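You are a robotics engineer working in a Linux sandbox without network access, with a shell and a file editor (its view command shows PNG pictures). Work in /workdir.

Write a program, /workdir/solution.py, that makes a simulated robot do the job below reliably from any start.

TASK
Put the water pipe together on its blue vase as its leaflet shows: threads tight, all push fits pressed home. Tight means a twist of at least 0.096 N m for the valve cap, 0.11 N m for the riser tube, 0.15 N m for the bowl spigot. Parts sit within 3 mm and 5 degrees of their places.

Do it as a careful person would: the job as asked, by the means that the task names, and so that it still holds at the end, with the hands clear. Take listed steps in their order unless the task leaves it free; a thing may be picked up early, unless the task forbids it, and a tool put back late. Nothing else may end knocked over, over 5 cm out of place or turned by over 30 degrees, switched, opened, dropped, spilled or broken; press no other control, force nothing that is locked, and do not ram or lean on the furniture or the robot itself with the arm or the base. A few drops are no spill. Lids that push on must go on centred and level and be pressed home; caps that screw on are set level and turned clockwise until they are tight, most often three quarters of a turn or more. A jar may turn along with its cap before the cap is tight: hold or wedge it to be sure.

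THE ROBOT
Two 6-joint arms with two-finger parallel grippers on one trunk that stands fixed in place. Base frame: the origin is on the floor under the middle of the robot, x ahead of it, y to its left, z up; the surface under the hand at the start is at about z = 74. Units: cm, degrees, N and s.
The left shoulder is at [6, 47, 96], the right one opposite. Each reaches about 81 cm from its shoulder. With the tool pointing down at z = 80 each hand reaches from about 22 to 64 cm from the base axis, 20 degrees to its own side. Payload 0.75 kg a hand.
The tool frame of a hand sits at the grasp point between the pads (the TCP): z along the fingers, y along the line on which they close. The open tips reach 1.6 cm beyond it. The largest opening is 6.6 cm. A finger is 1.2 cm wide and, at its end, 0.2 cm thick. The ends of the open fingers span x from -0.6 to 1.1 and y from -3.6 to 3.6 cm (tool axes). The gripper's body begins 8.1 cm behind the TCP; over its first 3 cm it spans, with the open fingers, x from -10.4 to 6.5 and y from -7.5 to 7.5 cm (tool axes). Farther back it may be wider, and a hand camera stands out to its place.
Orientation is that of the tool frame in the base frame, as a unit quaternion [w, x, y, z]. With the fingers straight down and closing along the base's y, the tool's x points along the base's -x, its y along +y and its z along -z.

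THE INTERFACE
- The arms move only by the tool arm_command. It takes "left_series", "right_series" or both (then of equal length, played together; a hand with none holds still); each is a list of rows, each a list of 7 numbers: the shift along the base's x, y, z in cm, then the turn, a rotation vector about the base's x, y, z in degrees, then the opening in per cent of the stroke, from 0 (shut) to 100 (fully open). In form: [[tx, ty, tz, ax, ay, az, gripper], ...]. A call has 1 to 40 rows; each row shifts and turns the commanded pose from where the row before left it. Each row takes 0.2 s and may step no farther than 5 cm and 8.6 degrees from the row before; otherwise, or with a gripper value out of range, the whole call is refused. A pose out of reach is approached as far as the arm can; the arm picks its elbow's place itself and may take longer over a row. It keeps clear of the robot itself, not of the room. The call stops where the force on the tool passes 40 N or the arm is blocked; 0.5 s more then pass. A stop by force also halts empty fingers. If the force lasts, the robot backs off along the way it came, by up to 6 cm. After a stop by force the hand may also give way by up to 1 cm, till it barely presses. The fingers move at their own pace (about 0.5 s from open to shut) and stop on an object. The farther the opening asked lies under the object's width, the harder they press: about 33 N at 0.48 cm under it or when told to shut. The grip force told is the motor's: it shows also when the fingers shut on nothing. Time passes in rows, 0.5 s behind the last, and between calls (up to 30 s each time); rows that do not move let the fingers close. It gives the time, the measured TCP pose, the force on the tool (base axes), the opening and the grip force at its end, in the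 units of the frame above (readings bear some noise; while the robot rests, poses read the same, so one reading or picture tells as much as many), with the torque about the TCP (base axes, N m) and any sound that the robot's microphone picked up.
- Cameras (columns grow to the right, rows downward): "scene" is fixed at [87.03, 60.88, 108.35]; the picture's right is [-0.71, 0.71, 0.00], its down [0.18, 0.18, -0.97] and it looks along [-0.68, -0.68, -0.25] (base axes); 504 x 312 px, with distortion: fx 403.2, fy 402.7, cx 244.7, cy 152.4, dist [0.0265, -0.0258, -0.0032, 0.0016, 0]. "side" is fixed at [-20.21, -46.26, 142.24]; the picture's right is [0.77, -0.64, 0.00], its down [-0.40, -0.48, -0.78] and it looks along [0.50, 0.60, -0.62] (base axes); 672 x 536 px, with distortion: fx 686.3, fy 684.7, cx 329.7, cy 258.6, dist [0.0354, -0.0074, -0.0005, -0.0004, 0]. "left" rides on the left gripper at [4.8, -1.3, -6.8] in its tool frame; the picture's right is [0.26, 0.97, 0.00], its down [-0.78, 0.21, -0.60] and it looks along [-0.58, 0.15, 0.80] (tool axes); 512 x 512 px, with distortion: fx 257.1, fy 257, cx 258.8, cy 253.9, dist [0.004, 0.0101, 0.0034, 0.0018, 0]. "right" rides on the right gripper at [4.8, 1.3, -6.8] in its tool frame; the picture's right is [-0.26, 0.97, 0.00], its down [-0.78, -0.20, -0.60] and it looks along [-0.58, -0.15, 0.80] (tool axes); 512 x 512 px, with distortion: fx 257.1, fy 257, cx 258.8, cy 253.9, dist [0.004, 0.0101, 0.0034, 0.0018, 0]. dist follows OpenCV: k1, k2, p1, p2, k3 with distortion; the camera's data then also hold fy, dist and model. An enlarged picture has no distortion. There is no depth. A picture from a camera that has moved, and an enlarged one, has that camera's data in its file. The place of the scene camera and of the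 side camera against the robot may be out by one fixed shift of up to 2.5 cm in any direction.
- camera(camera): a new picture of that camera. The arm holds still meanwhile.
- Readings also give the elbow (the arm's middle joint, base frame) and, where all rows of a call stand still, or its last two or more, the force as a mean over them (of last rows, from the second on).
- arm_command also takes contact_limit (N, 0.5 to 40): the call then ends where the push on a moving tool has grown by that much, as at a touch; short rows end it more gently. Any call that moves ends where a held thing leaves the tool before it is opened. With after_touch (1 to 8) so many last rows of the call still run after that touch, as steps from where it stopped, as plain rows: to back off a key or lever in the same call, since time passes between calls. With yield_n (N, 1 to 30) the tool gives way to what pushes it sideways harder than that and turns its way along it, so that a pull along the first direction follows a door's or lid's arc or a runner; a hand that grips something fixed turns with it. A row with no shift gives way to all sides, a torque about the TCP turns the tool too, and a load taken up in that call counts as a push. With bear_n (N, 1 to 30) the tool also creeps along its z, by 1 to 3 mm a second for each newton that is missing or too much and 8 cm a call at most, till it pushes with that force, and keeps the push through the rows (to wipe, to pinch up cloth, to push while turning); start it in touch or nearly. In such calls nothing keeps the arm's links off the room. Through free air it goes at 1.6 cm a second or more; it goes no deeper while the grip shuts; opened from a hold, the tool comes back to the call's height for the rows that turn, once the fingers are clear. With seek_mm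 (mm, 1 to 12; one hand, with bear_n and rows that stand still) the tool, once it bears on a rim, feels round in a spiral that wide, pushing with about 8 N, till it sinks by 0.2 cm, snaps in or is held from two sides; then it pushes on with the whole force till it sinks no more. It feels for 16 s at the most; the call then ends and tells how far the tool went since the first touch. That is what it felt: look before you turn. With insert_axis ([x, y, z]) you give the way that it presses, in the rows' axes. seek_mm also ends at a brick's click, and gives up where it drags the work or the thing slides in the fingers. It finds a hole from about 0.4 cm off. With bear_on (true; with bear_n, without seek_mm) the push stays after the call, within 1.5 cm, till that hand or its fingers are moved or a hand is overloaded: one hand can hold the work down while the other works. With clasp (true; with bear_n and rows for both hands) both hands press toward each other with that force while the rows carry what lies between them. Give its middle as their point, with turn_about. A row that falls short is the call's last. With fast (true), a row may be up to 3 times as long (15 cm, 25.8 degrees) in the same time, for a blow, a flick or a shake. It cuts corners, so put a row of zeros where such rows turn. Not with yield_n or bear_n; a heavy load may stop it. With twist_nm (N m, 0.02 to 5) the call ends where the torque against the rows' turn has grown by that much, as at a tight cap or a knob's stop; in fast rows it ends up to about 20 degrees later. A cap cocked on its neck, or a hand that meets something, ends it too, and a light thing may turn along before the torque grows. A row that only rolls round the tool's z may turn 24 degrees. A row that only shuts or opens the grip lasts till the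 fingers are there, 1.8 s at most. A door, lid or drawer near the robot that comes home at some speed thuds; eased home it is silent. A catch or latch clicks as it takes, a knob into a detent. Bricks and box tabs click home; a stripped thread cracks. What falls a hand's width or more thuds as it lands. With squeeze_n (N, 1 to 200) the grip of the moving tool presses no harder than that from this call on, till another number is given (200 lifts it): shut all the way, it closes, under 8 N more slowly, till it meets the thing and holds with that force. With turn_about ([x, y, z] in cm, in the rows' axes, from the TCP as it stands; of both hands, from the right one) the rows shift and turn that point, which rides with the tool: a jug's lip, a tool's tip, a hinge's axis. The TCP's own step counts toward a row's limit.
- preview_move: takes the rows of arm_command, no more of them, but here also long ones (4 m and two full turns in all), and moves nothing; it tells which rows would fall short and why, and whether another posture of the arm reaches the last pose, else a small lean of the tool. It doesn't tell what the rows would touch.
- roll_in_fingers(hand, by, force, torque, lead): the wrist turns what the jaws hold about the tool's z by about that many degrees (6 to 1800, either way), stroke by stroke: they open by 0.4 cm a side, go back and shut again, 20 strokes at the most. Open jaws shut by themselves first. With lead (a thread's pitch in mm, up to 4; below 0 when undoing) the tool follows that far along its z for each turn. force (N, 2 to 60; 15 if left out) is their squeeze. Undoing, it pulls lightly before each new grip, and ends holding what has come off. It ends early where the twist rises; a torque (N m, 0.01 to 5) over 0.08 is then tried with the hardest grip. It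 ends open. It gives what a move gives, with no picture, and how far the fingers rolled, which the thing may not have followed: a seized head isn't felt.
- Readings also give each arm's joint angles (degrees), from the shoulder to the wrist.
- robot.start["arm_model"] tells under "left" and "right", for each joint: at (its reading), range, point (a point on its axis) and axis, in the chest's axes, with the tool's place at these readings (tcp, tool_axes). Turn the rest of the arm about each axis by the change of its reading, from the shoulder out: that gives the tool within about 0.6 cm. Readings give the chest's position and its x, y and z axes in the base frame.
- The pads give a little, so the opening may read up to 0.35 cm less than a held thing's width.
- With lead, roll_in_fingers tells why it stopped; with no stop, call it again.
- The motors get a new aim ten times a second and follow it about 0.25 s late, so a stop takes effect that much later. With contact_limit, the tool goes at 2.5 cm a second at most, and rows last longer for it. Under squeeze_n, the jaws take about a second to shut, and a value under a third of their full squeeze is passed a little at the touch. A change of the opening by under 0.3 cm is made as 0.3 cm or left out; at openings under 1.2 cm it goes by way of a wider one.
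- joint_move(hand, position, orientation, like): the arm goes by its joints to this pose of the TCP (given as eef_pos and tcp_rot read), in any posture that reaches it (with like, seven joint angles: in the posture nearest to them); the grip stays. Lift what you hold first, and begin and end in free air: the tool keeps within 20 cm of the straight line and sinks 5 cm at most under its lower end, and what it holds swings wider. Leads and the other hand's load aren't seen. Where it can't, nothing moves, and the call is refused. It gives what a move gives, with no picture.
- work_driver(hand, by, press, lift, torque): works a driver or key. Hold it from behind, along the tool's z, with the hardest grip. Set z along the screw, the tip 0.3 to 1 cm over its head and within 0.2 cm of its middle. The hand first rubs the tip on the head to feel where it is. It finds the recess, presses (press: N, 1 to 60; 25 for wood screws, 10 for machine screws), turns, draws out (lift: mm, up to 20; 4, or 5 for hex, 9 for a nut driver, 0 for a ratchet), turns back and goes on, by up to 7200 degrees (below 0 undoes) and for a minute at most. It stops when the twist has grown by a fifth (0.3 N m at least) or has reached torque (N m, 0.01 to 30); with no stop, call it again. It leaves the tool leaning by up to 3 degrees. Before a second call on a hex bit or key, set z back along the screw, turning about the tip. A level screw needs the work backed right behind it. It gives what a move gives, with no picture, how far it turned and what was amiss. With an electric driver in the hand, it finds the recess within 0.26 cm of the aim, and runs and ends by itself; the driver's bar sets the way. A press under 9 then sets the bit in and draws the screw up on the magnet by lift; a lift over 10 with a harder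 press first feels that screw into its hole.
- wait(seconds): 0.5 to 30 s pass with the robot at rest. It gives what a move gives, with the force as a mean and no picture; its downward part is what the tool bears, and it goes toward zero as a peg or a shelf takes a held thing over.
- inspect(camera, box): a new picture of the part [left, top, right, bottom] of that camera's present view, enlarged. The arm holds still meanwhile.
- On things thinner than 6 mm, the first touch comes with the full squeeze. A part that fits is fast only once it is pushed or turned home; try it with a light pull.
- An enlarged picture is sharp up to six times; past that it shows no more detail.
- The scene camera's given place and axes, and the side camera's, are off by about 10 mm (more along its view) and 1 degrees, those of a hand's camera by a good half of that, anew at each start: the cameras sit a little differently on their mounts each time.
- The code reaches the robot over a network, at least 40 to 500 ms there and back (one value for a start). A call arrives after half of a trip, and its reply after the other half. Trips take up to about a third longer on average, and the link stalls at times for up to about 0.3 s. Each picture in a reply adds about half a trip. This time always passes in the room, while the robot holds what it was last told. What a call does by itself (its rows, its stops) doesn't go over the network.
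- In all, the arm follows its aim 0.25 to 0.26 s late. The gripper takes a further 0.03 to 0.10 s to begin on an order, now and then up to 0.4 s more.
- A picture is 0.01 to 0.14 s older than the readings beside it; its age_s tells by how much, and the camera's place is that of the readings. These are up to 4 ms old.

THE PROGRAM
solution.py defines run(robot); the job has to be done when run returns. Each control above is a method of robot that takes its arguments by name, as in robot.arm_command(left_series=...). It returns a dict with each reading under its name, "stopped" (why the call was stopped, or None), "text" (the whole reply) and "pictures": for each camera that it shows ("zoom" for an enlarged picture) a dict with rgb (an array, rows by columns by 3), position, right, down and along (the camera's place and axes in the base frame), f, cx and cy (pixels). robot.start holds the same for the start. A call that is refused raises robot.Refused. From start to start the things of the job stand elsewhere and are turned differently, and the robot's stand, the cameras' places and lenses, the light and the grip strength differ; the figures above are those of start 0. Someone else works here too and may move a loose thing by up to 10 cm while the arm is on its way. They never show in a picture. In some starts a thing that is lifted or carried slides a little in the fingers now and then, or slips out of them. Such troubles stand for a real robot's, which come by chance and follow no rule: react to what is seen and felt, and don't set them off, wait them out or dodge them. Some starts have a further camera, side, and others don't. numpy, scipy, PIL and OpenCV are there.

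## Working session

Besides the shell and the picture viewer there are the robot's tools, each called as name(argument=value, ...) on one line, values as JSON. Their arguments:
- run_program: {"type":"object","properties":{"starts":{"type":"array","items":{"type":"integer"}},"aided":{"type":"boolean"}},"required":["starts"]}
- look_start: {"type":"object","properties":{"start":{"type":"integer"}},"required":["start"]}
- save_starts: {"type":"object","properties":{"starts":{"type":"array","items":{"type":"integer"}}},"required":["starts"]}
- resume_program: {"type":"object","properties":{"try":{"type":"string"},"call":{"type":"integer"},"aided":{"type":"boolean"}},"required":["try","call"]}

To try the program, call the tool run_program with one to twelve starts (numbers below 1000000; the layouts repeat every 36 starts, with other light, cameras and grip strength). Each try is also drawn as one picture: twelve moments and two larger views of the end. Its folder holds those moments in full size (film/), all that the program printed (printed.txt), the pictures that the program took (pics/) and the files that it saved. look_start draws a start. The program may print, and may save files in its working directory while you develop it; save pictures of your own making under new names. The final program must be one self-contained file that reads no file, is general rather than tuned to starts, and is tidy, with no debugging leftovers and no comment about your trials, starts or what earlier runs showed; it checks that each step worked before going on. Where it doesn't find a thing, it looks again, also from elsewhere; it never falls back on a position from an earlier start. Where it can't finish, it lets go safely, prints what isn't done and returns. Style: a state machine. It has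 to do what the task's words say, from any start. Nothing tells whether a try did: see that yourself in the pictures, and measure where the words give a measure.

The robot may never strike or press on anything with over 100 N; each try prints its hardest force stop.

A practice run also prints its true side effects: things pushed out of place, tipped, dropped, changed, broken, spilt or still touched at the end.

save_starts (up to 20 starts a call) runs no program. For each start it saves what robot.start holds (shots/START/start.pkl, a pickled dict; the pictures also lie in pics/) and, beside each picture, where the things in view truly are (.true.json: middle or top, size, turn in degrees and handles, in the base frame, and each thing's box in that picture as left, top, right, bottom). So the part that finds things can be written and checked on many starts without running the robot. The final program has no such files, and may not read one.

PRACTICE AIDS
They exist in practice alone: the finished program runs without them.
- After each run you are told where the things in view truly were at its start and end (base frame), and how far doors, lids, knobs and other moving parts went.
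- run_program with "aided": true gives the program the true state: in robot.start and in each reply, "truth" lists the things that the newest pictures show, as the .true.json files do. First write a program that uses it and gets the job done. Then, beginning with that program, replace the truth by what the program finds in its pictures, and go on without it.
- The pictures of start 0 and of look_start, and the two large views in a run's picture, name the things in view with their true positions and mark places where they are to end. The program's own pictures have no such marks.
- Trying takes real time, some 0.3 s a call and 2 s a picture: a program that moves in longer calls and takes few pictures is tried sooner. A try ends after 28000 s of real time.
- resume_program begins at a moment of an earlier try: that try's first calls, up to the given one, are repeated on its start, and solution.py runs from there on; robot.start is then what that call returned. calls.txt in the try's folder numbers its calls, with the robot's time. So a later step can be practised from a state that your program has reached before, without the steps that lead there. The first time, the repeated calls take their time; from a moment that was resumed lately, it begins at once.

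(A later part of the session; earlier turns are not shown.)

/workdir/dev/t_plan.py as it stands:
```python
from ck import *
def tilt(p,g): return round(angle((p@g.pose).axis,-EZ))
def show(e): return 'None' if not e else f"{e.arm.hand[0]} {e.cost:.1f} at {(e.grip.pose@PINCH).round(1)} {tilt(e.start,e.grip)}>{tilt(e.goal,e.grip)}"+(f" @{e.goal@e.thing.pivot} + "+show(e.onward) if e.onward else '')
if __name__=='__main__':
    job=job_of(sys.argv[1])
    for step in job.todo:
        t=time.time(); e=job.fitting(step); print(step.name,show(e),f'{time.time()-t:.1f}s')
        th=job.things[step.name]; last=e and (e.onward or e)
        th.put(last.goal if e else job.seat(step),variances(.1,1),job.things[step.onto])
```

```bash
cd /workdir/dev; W=260 ./lg 027 | sed -e "s/('vase.*//" | tail -n +8 | grep -v miss
```

```text
355 r 1 {'squeeze_n': 12} [38.19 -16.56 89.86] F [-0.6 1.6 3.1] w 2.47 9.7 
356 TRUE [('valve cap' [38.3 -16.9 89.2] -40.0 13) ('hub' [40.7 -13.8 83.0] 51.0 0) 
357 r 18 {'twist_nm': 0.13} [38.2 -16.51 89.67] F [0. 0.9 0.6] w 2.47 10.3 
357 q [44.78 21.12 92.92 -3.3 64.31 157.92] M [-0.04 0.12 0.06] 539.9
358 TRUE [('valve cap' [38.1 -17.0 89.0] 173.0 5) ('hub' [40.7 -13.8 83.0] 51.0 0) 
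359 r 1 [38.27 -16.59 89.68] F [-0.8 -0.6 -0.1] w 3.76 0.0 
360 r 40 [38.54 -16.79 89.53] F [3.1 2.4 -0.1] w 3.76 0.1 
361 r 2 [38.51 -16.78 89.52] F [0.3 0.8 0.1] w 3.76 0.1 
362 r hub ok 0.53 0.42 2 [40.77 -13.57 82.99] t0.3 loc [0.08 -0.06 -6.01] TRUE [40.7 -13.8 83.0] t0
362 r valve cap ok 0.6 1.0 0 [38.17 -16.77 89.03] t0.1 loc [-4.1 -0.01 11.11] TRUE [38.1 -17.0 88.9] t0
366 r 1 {'squeeze_n': 12} [38.18 -16.51 89.95] F [1.9 2.8 5.7] w 2.56 10.3 
366 q [44.99 20.67 93.16 -3.79 64.2 -159.49]
367 r 20 {'twist_nm': 0.13} [38.08 -16.56 89.88] F [-1.4 -1.3 -0.1] w 2.56 9.5 
367 q [45.17 20.54 93.4 -4.11 64.18 -0.08] M [0.1 -0.15 0.11] 565.8
368 TRUE [('valve cap' [38.1 -17.0 88.9] 15.0 0) ('hub' [40.8 -13.9 83.0] 50.0 0) 
369 r 20 {'twist_nm': 0.13} [38.08 -16.58 89.85] F [1.3 2.5 2.3] w 2.56 10.0 
369 q [45.01 20.66 93.38 -3.82 64.11 159.8] M [-0.02 0.11 0.1] 570.9
370 TRUE [('valve cap' [38.1 -17.1 88.8] -145.0 0) ('hub' [40.7 -13.9 83.0] 50.0 0) 
371 r 1 [38.02 -16.59 89.82] F [-0.8 1. 0.3] w 3.74 0.1 
372 r 40 [38.21 -16.62 89.84] F [1.7 1.9 1.1] w 3.74 0.0 
373 r 3 [38.1 -16.61 89.85] F [0.6 1.4 -0.5] w 3.74 0.1 
374 r hub ok 0.52 0.46 3 [40.79 -13.68 82.98] t0.4 loc [0.08 -0.07 -6.01] TRUE [40.7 -13.9 83.0] t0
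374 r valve cap ok 0.6 1.0 0 [38.13 -16.84 88.95] t0.6 loc [-4.09 -0. 11.04] TRUE [38.1 -17.1 88.8] t0
375 r 1 {'squeeze_n': 12} [38.15 -16.59 89.85] F [1.3 2.2 -0.1] w 2.5 10.3 
375 q [44.98 20.69 93.3 -3.89 64.11 -159.58]
376 r 20 {'twist_nm': 0.13} [37.98 -16.68 89.78] F [-1.5 -1.6 -0.4] w 2.5 9.8 
376 q [45.09 20.7 93.38 -3.98 64.58 -0.38] M [0.03 -0.11 0.09] 594.0
377 TRUE [('valve cap' [38.0 -17.1 88.7] 56.0 0) ('hub' [40.7 -14.0 83.0] 49.0 0) 
378 r 20 {'twist_nm': 0.13} [38.07 -16.59 89.73] F [1.4 2.2 0.] w 2.5 9.6 
378 q [45. 20.71 93.5 -3.79 64.01 159.91] M [0.09 0.08 0.08] 599.1
379 TRUE [('valve cap' [38.0 -17.1 88.7] -104.0 0) ('hub' [40.7 -14.0 83.0] 49.0 0) 
380 r 1 [38.02 -16.61 89.72] F [-0.4 0.3 -0.7] w 3.8 0.1 
381 r 40 [38.12 -16.65 89.77] F [-1.3 0.2 0.1] w 3.8 0.1 
382 r 3 [38.19 -16.58 89.77] F [2.5 3.2 0.9] w 3.8 0.1 
383 r hub ok 0.53 0.47 2 [40.79 -13.74 82.97] t0.4 loc [0.08 -0.07 -6.01] TRUE [40.7 -14.0 83.0] t0
383 r valve cap ok 0.62 1.0 1 [38.11 -16.87 88.81] t0.7 loc [-4.08 -0. 10.92] TRUE [38.0 -17.1 88.7] t0
385 r 1 {'squeeze_n': 12} [38.08 -16.62 90.09] F [5.7 4.4 -1.1] w 2.54 10.2 
385 q [44.97 20.33 93.32 -3.77 64.41 -160.07]
386 r 20 {'twist_nm': 0.13} [37.5 -16.59 90.21] F [-1.7 0.2 -1.3] w 2.2 0.8 
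386 q [45.71 20. 93.58 -4.19 65.27 0.02] M [-0.04 0.07 0.07] 624.1
387 TRUE [('valve cap' [38.1 -16.4 88.7] 180.0 0) ('hub' [41.1 -13.6 83.0] 42.0 0) 
388 r 20 {'twist_nm': 0.13} [37.44 -16.6 90.33] F [1. 0.7 1.1] w 0.0 0.6 stopped in row 4 (right hand): the held thing left the tool; the commanded pose is now the measured one 
388 q [45.7 19.99 93.41 -4.01 65.63 29.5] M [0.08 -0.01 0.03] 626.9
389 TRUE [('valve cap' [39.0 -16.4 88.6] -178.0 0) ('hub' [41.8 -13.5 83.0] 46.0 0) 
390 . wait r 0 {'seconds': 0.5} [37.44 -16.61 90.32] F [1.1 1.2 0.7] w 0.0 0.3 
390 [0.01 0.09 0.]
391 . wait r 0 {'seconds': 0.5} [37.44 -16.61 90.32] F [0.7 0.8 0.5] w 0.0 0.1 
391 [-0.01 0.1 -0.01]
392 . wait r 0 {'seconds': 0.5} [37.43 -16.61 90.32] F [1.5 1.1 -0.4] w 0.0 0.0 
392 [-0.06 0.08 0.05]
393 r 2 [37.44 -16.62 90.32] F [-1.2 -0.7 -0.1] w 0.0 0.0 
393 q [45.71 19.97 93.48 -4.1 65.6 30.2] M [0.06 -0.01 0.08] 632.3
394 TRUE [('valve cap' [39.0 -16.5 88.6] -178.0 0) ('hub' [41.8 -13.5 83.0] 46.0 0) 
395 r 2 [37.43 -16.62 90.32] F [-0.7 -0.9 -0.5] w 0.0 0.3 
395 q [45.72 19.97 93.48 -4.11 65.6 31.09] M [0.07 0.02 0.06] 633.8
396 TRUE [('valve cap' [39.0 -16.5 88.6] -177.0 0) ('hub' [41.8 -13.5 83.0] 46.0 0) 
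397 r 2 [37.43 -16.61 90.32] F [0.6 0.7 0.] w 0.0 0.1 
397 q [45.76 19.97 93.46 -4.1 65.67 32.31] M [-0.01 -0.03 0.09] 635.4
398 TRUE [('valve cap' [39.0 -16.5 88.6] -177.0 0) ('hub' [41.8 -13.5 83.0] 46.0 0) 
399 r 10 {'twist_nm': 0.13} [37.39 -16.54 90.29] F [0.4 1.5 1.3] w 0.0 0.1 
399 q [45.77 19.94 93.5 -3.91 65.59 41.91] M [-0.11 0.05 0.09] 638.6
400 TRUE [('valve cap' [39.0 -16.4 88.6] -178.0 0) ('hub' [41.8 -13.5 83.0] 46.0 0) 
401 r 10 [37.29 -16.51 90.25] F [1. 1.5 2.3] w 0.0 0.1 
401 q [45.76 19.92 93.6 -3.59 65.49 51.62] M [-0.15 0.06 0.11] 641.7
402 TRUE [('valve cap' [39.0 -16.5 88.6] -178.0 0) ('hub' [41.8 -13.5 83.0] 46.0 0) 
403 r 10 [37.25 -16.49 90.24] F [0.6 2.1 0.9] w 0.0 0.0 
403 q [45.75 19.92 93.61 -3.42 65.48 61.42] M [-0.12 0.08 0.13] 644.9
404 TRUE [('valve cap' [39.0 -16.4 88.6] -178.0 0) ('hub' [41.8 -13.5 83.0] 46.0 0) 
405 r 1 {'squeeze_n': 200} [37.25 -16.49 90.24] F [1.4 1.8 0.5] w 0.0 0.0 
406 r 10 [37.21 -16.4 90.23] F [-1. 0.2 0.3] w 0.0 0.0 
406 q [45.68 19.9 93.69 -3.01 65.29 71.81] M [0.06 -0.02 0.11] 649.0
407 TRUE [('valve cap' [39.0 -16.5 88.6] -177.0 0) ('hub' [41.8 -13.5 83.0] 46.0 0) 
408 r 10 [37.2 -16.35 90.21] F [2.2 3.3 3.8] w 0.0 0.0 
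408 q [45.61 19.83 93.82 -2.71 65.01 81.4] M [0. -0.01 0.04] 652.2
409 TRUE [('valve cap' [39.0 -16.5 88.6] -178.0 0) ('hub' [41.8 -13.5 83.0] 46.0 0) 
410 r 1 [37.12 -16.45 90.31] F [-1.3 -0.8 2.5] w 4.05 0.2 
411 TRUE [('valve cap' [40.1 -15.0 88.6] -180.0 0) ('hub' [43.1 -12.2 83.0] 44.0 0) 
```

```bash
cd /workdir/dev
cat ed.py dry.py ck.py
```

```text
def sub(f,a,b,n=1):
    f='/workdir/dev/'+(f if '/' in f else 'src/'+[x for x in __import__('os').listdir('/workdir/dev/src') if x.startswith(f+'_')][0])
    s=open(f).read(); assert s.count(a)>=1,(f,a); assert n==0 or s.count(a)==1,('many',a); open(f,'w').write(s.replace(a,b))
"""Dry run from a checkpoint: perfect arms, no pictures."""
from t_plan import *
import ck
G=ck.__dict__
def play(arm,aims,pace,**k):
    T.n+=1; arm.aim=aims[-1]; m=arm.tool.motors
    if sys._getframe(1).f_code.co_name=='lean': arm.sounds+='snap'; return
    for _ in range(4): m=m+arm.aim-arm.lead(m)
    arm.tool.follow(m); e=J.errand
    arm.width=max(arm.opening,e.grip.width if e and e.arm is arm and (arm.held or sys._getframe(1).f_code.co_name=='set_fingers') else 0)
Arm.play=play
class F: score=.8; share=.9
Crew.look=lambda s,arm,p,r,*th: [F]*len(th)
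class R:
    Refused=KeyError
    def roll_in_fingers(s,**k): return dict(text='',stopped='tight')
Arm.heed=lambda s,r:r
G['save']=lambda *a:0
if __name__=='__main__':
    J,state=load('/workdir/runs/'+sys.argv[1],R())
    Job.screw=lambda s:s.confirm
    traced(J,getattr(J,state))
import glob,os,sys,time
os.environ.setdefault('OPENBLAS_NUM_THREADS','1')
for _f in sorted(glob.glob('/workdir/dev/src/*.py'))+['/workdir/dev/exp/trace.py']: exec(compile(open(_f).read(),_f,'exec'))
T.f=sys.stdout
def job_of(p): return load('/workdir/runs/'+p,None)[0]
import json
def load_pic(path):
    p=json.load(open(path[:-4]+'.json')); p={k:(np.array(v) if isinstance(v,list) else v) for k,v in p.items()}
    p['rgb']=cv2.imread(path)[...,::-1].copy(); return p
def shot_of(job,hand,path):
    class R:
        def inspect(s,**k): return {'pictures':{'zoom':load_pic('/workdir/runs/'+path)}}
    arm=job.arms[hand]; arm.robot=R(); v=View.of(load_pic('/workdir/runs/'+path)); t=v.pose@arm.tool.mount.inv
    arm.tool.follow(arm.model.inverse(t.R,t.p)[0]); return Shot(job.world,arm,[0])
def draw(view,shape,pose,im=None,col=(0,255,0),blockers=()):
    if im is None: im=view.rgb.copy()
    for u,v in Outline(view,shape,pose,blockers,5).uv: cv2.circle(im,(int(u*16),int(v*16)),12,col,-1,cv2.LINE_AA,4)
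    return im
```

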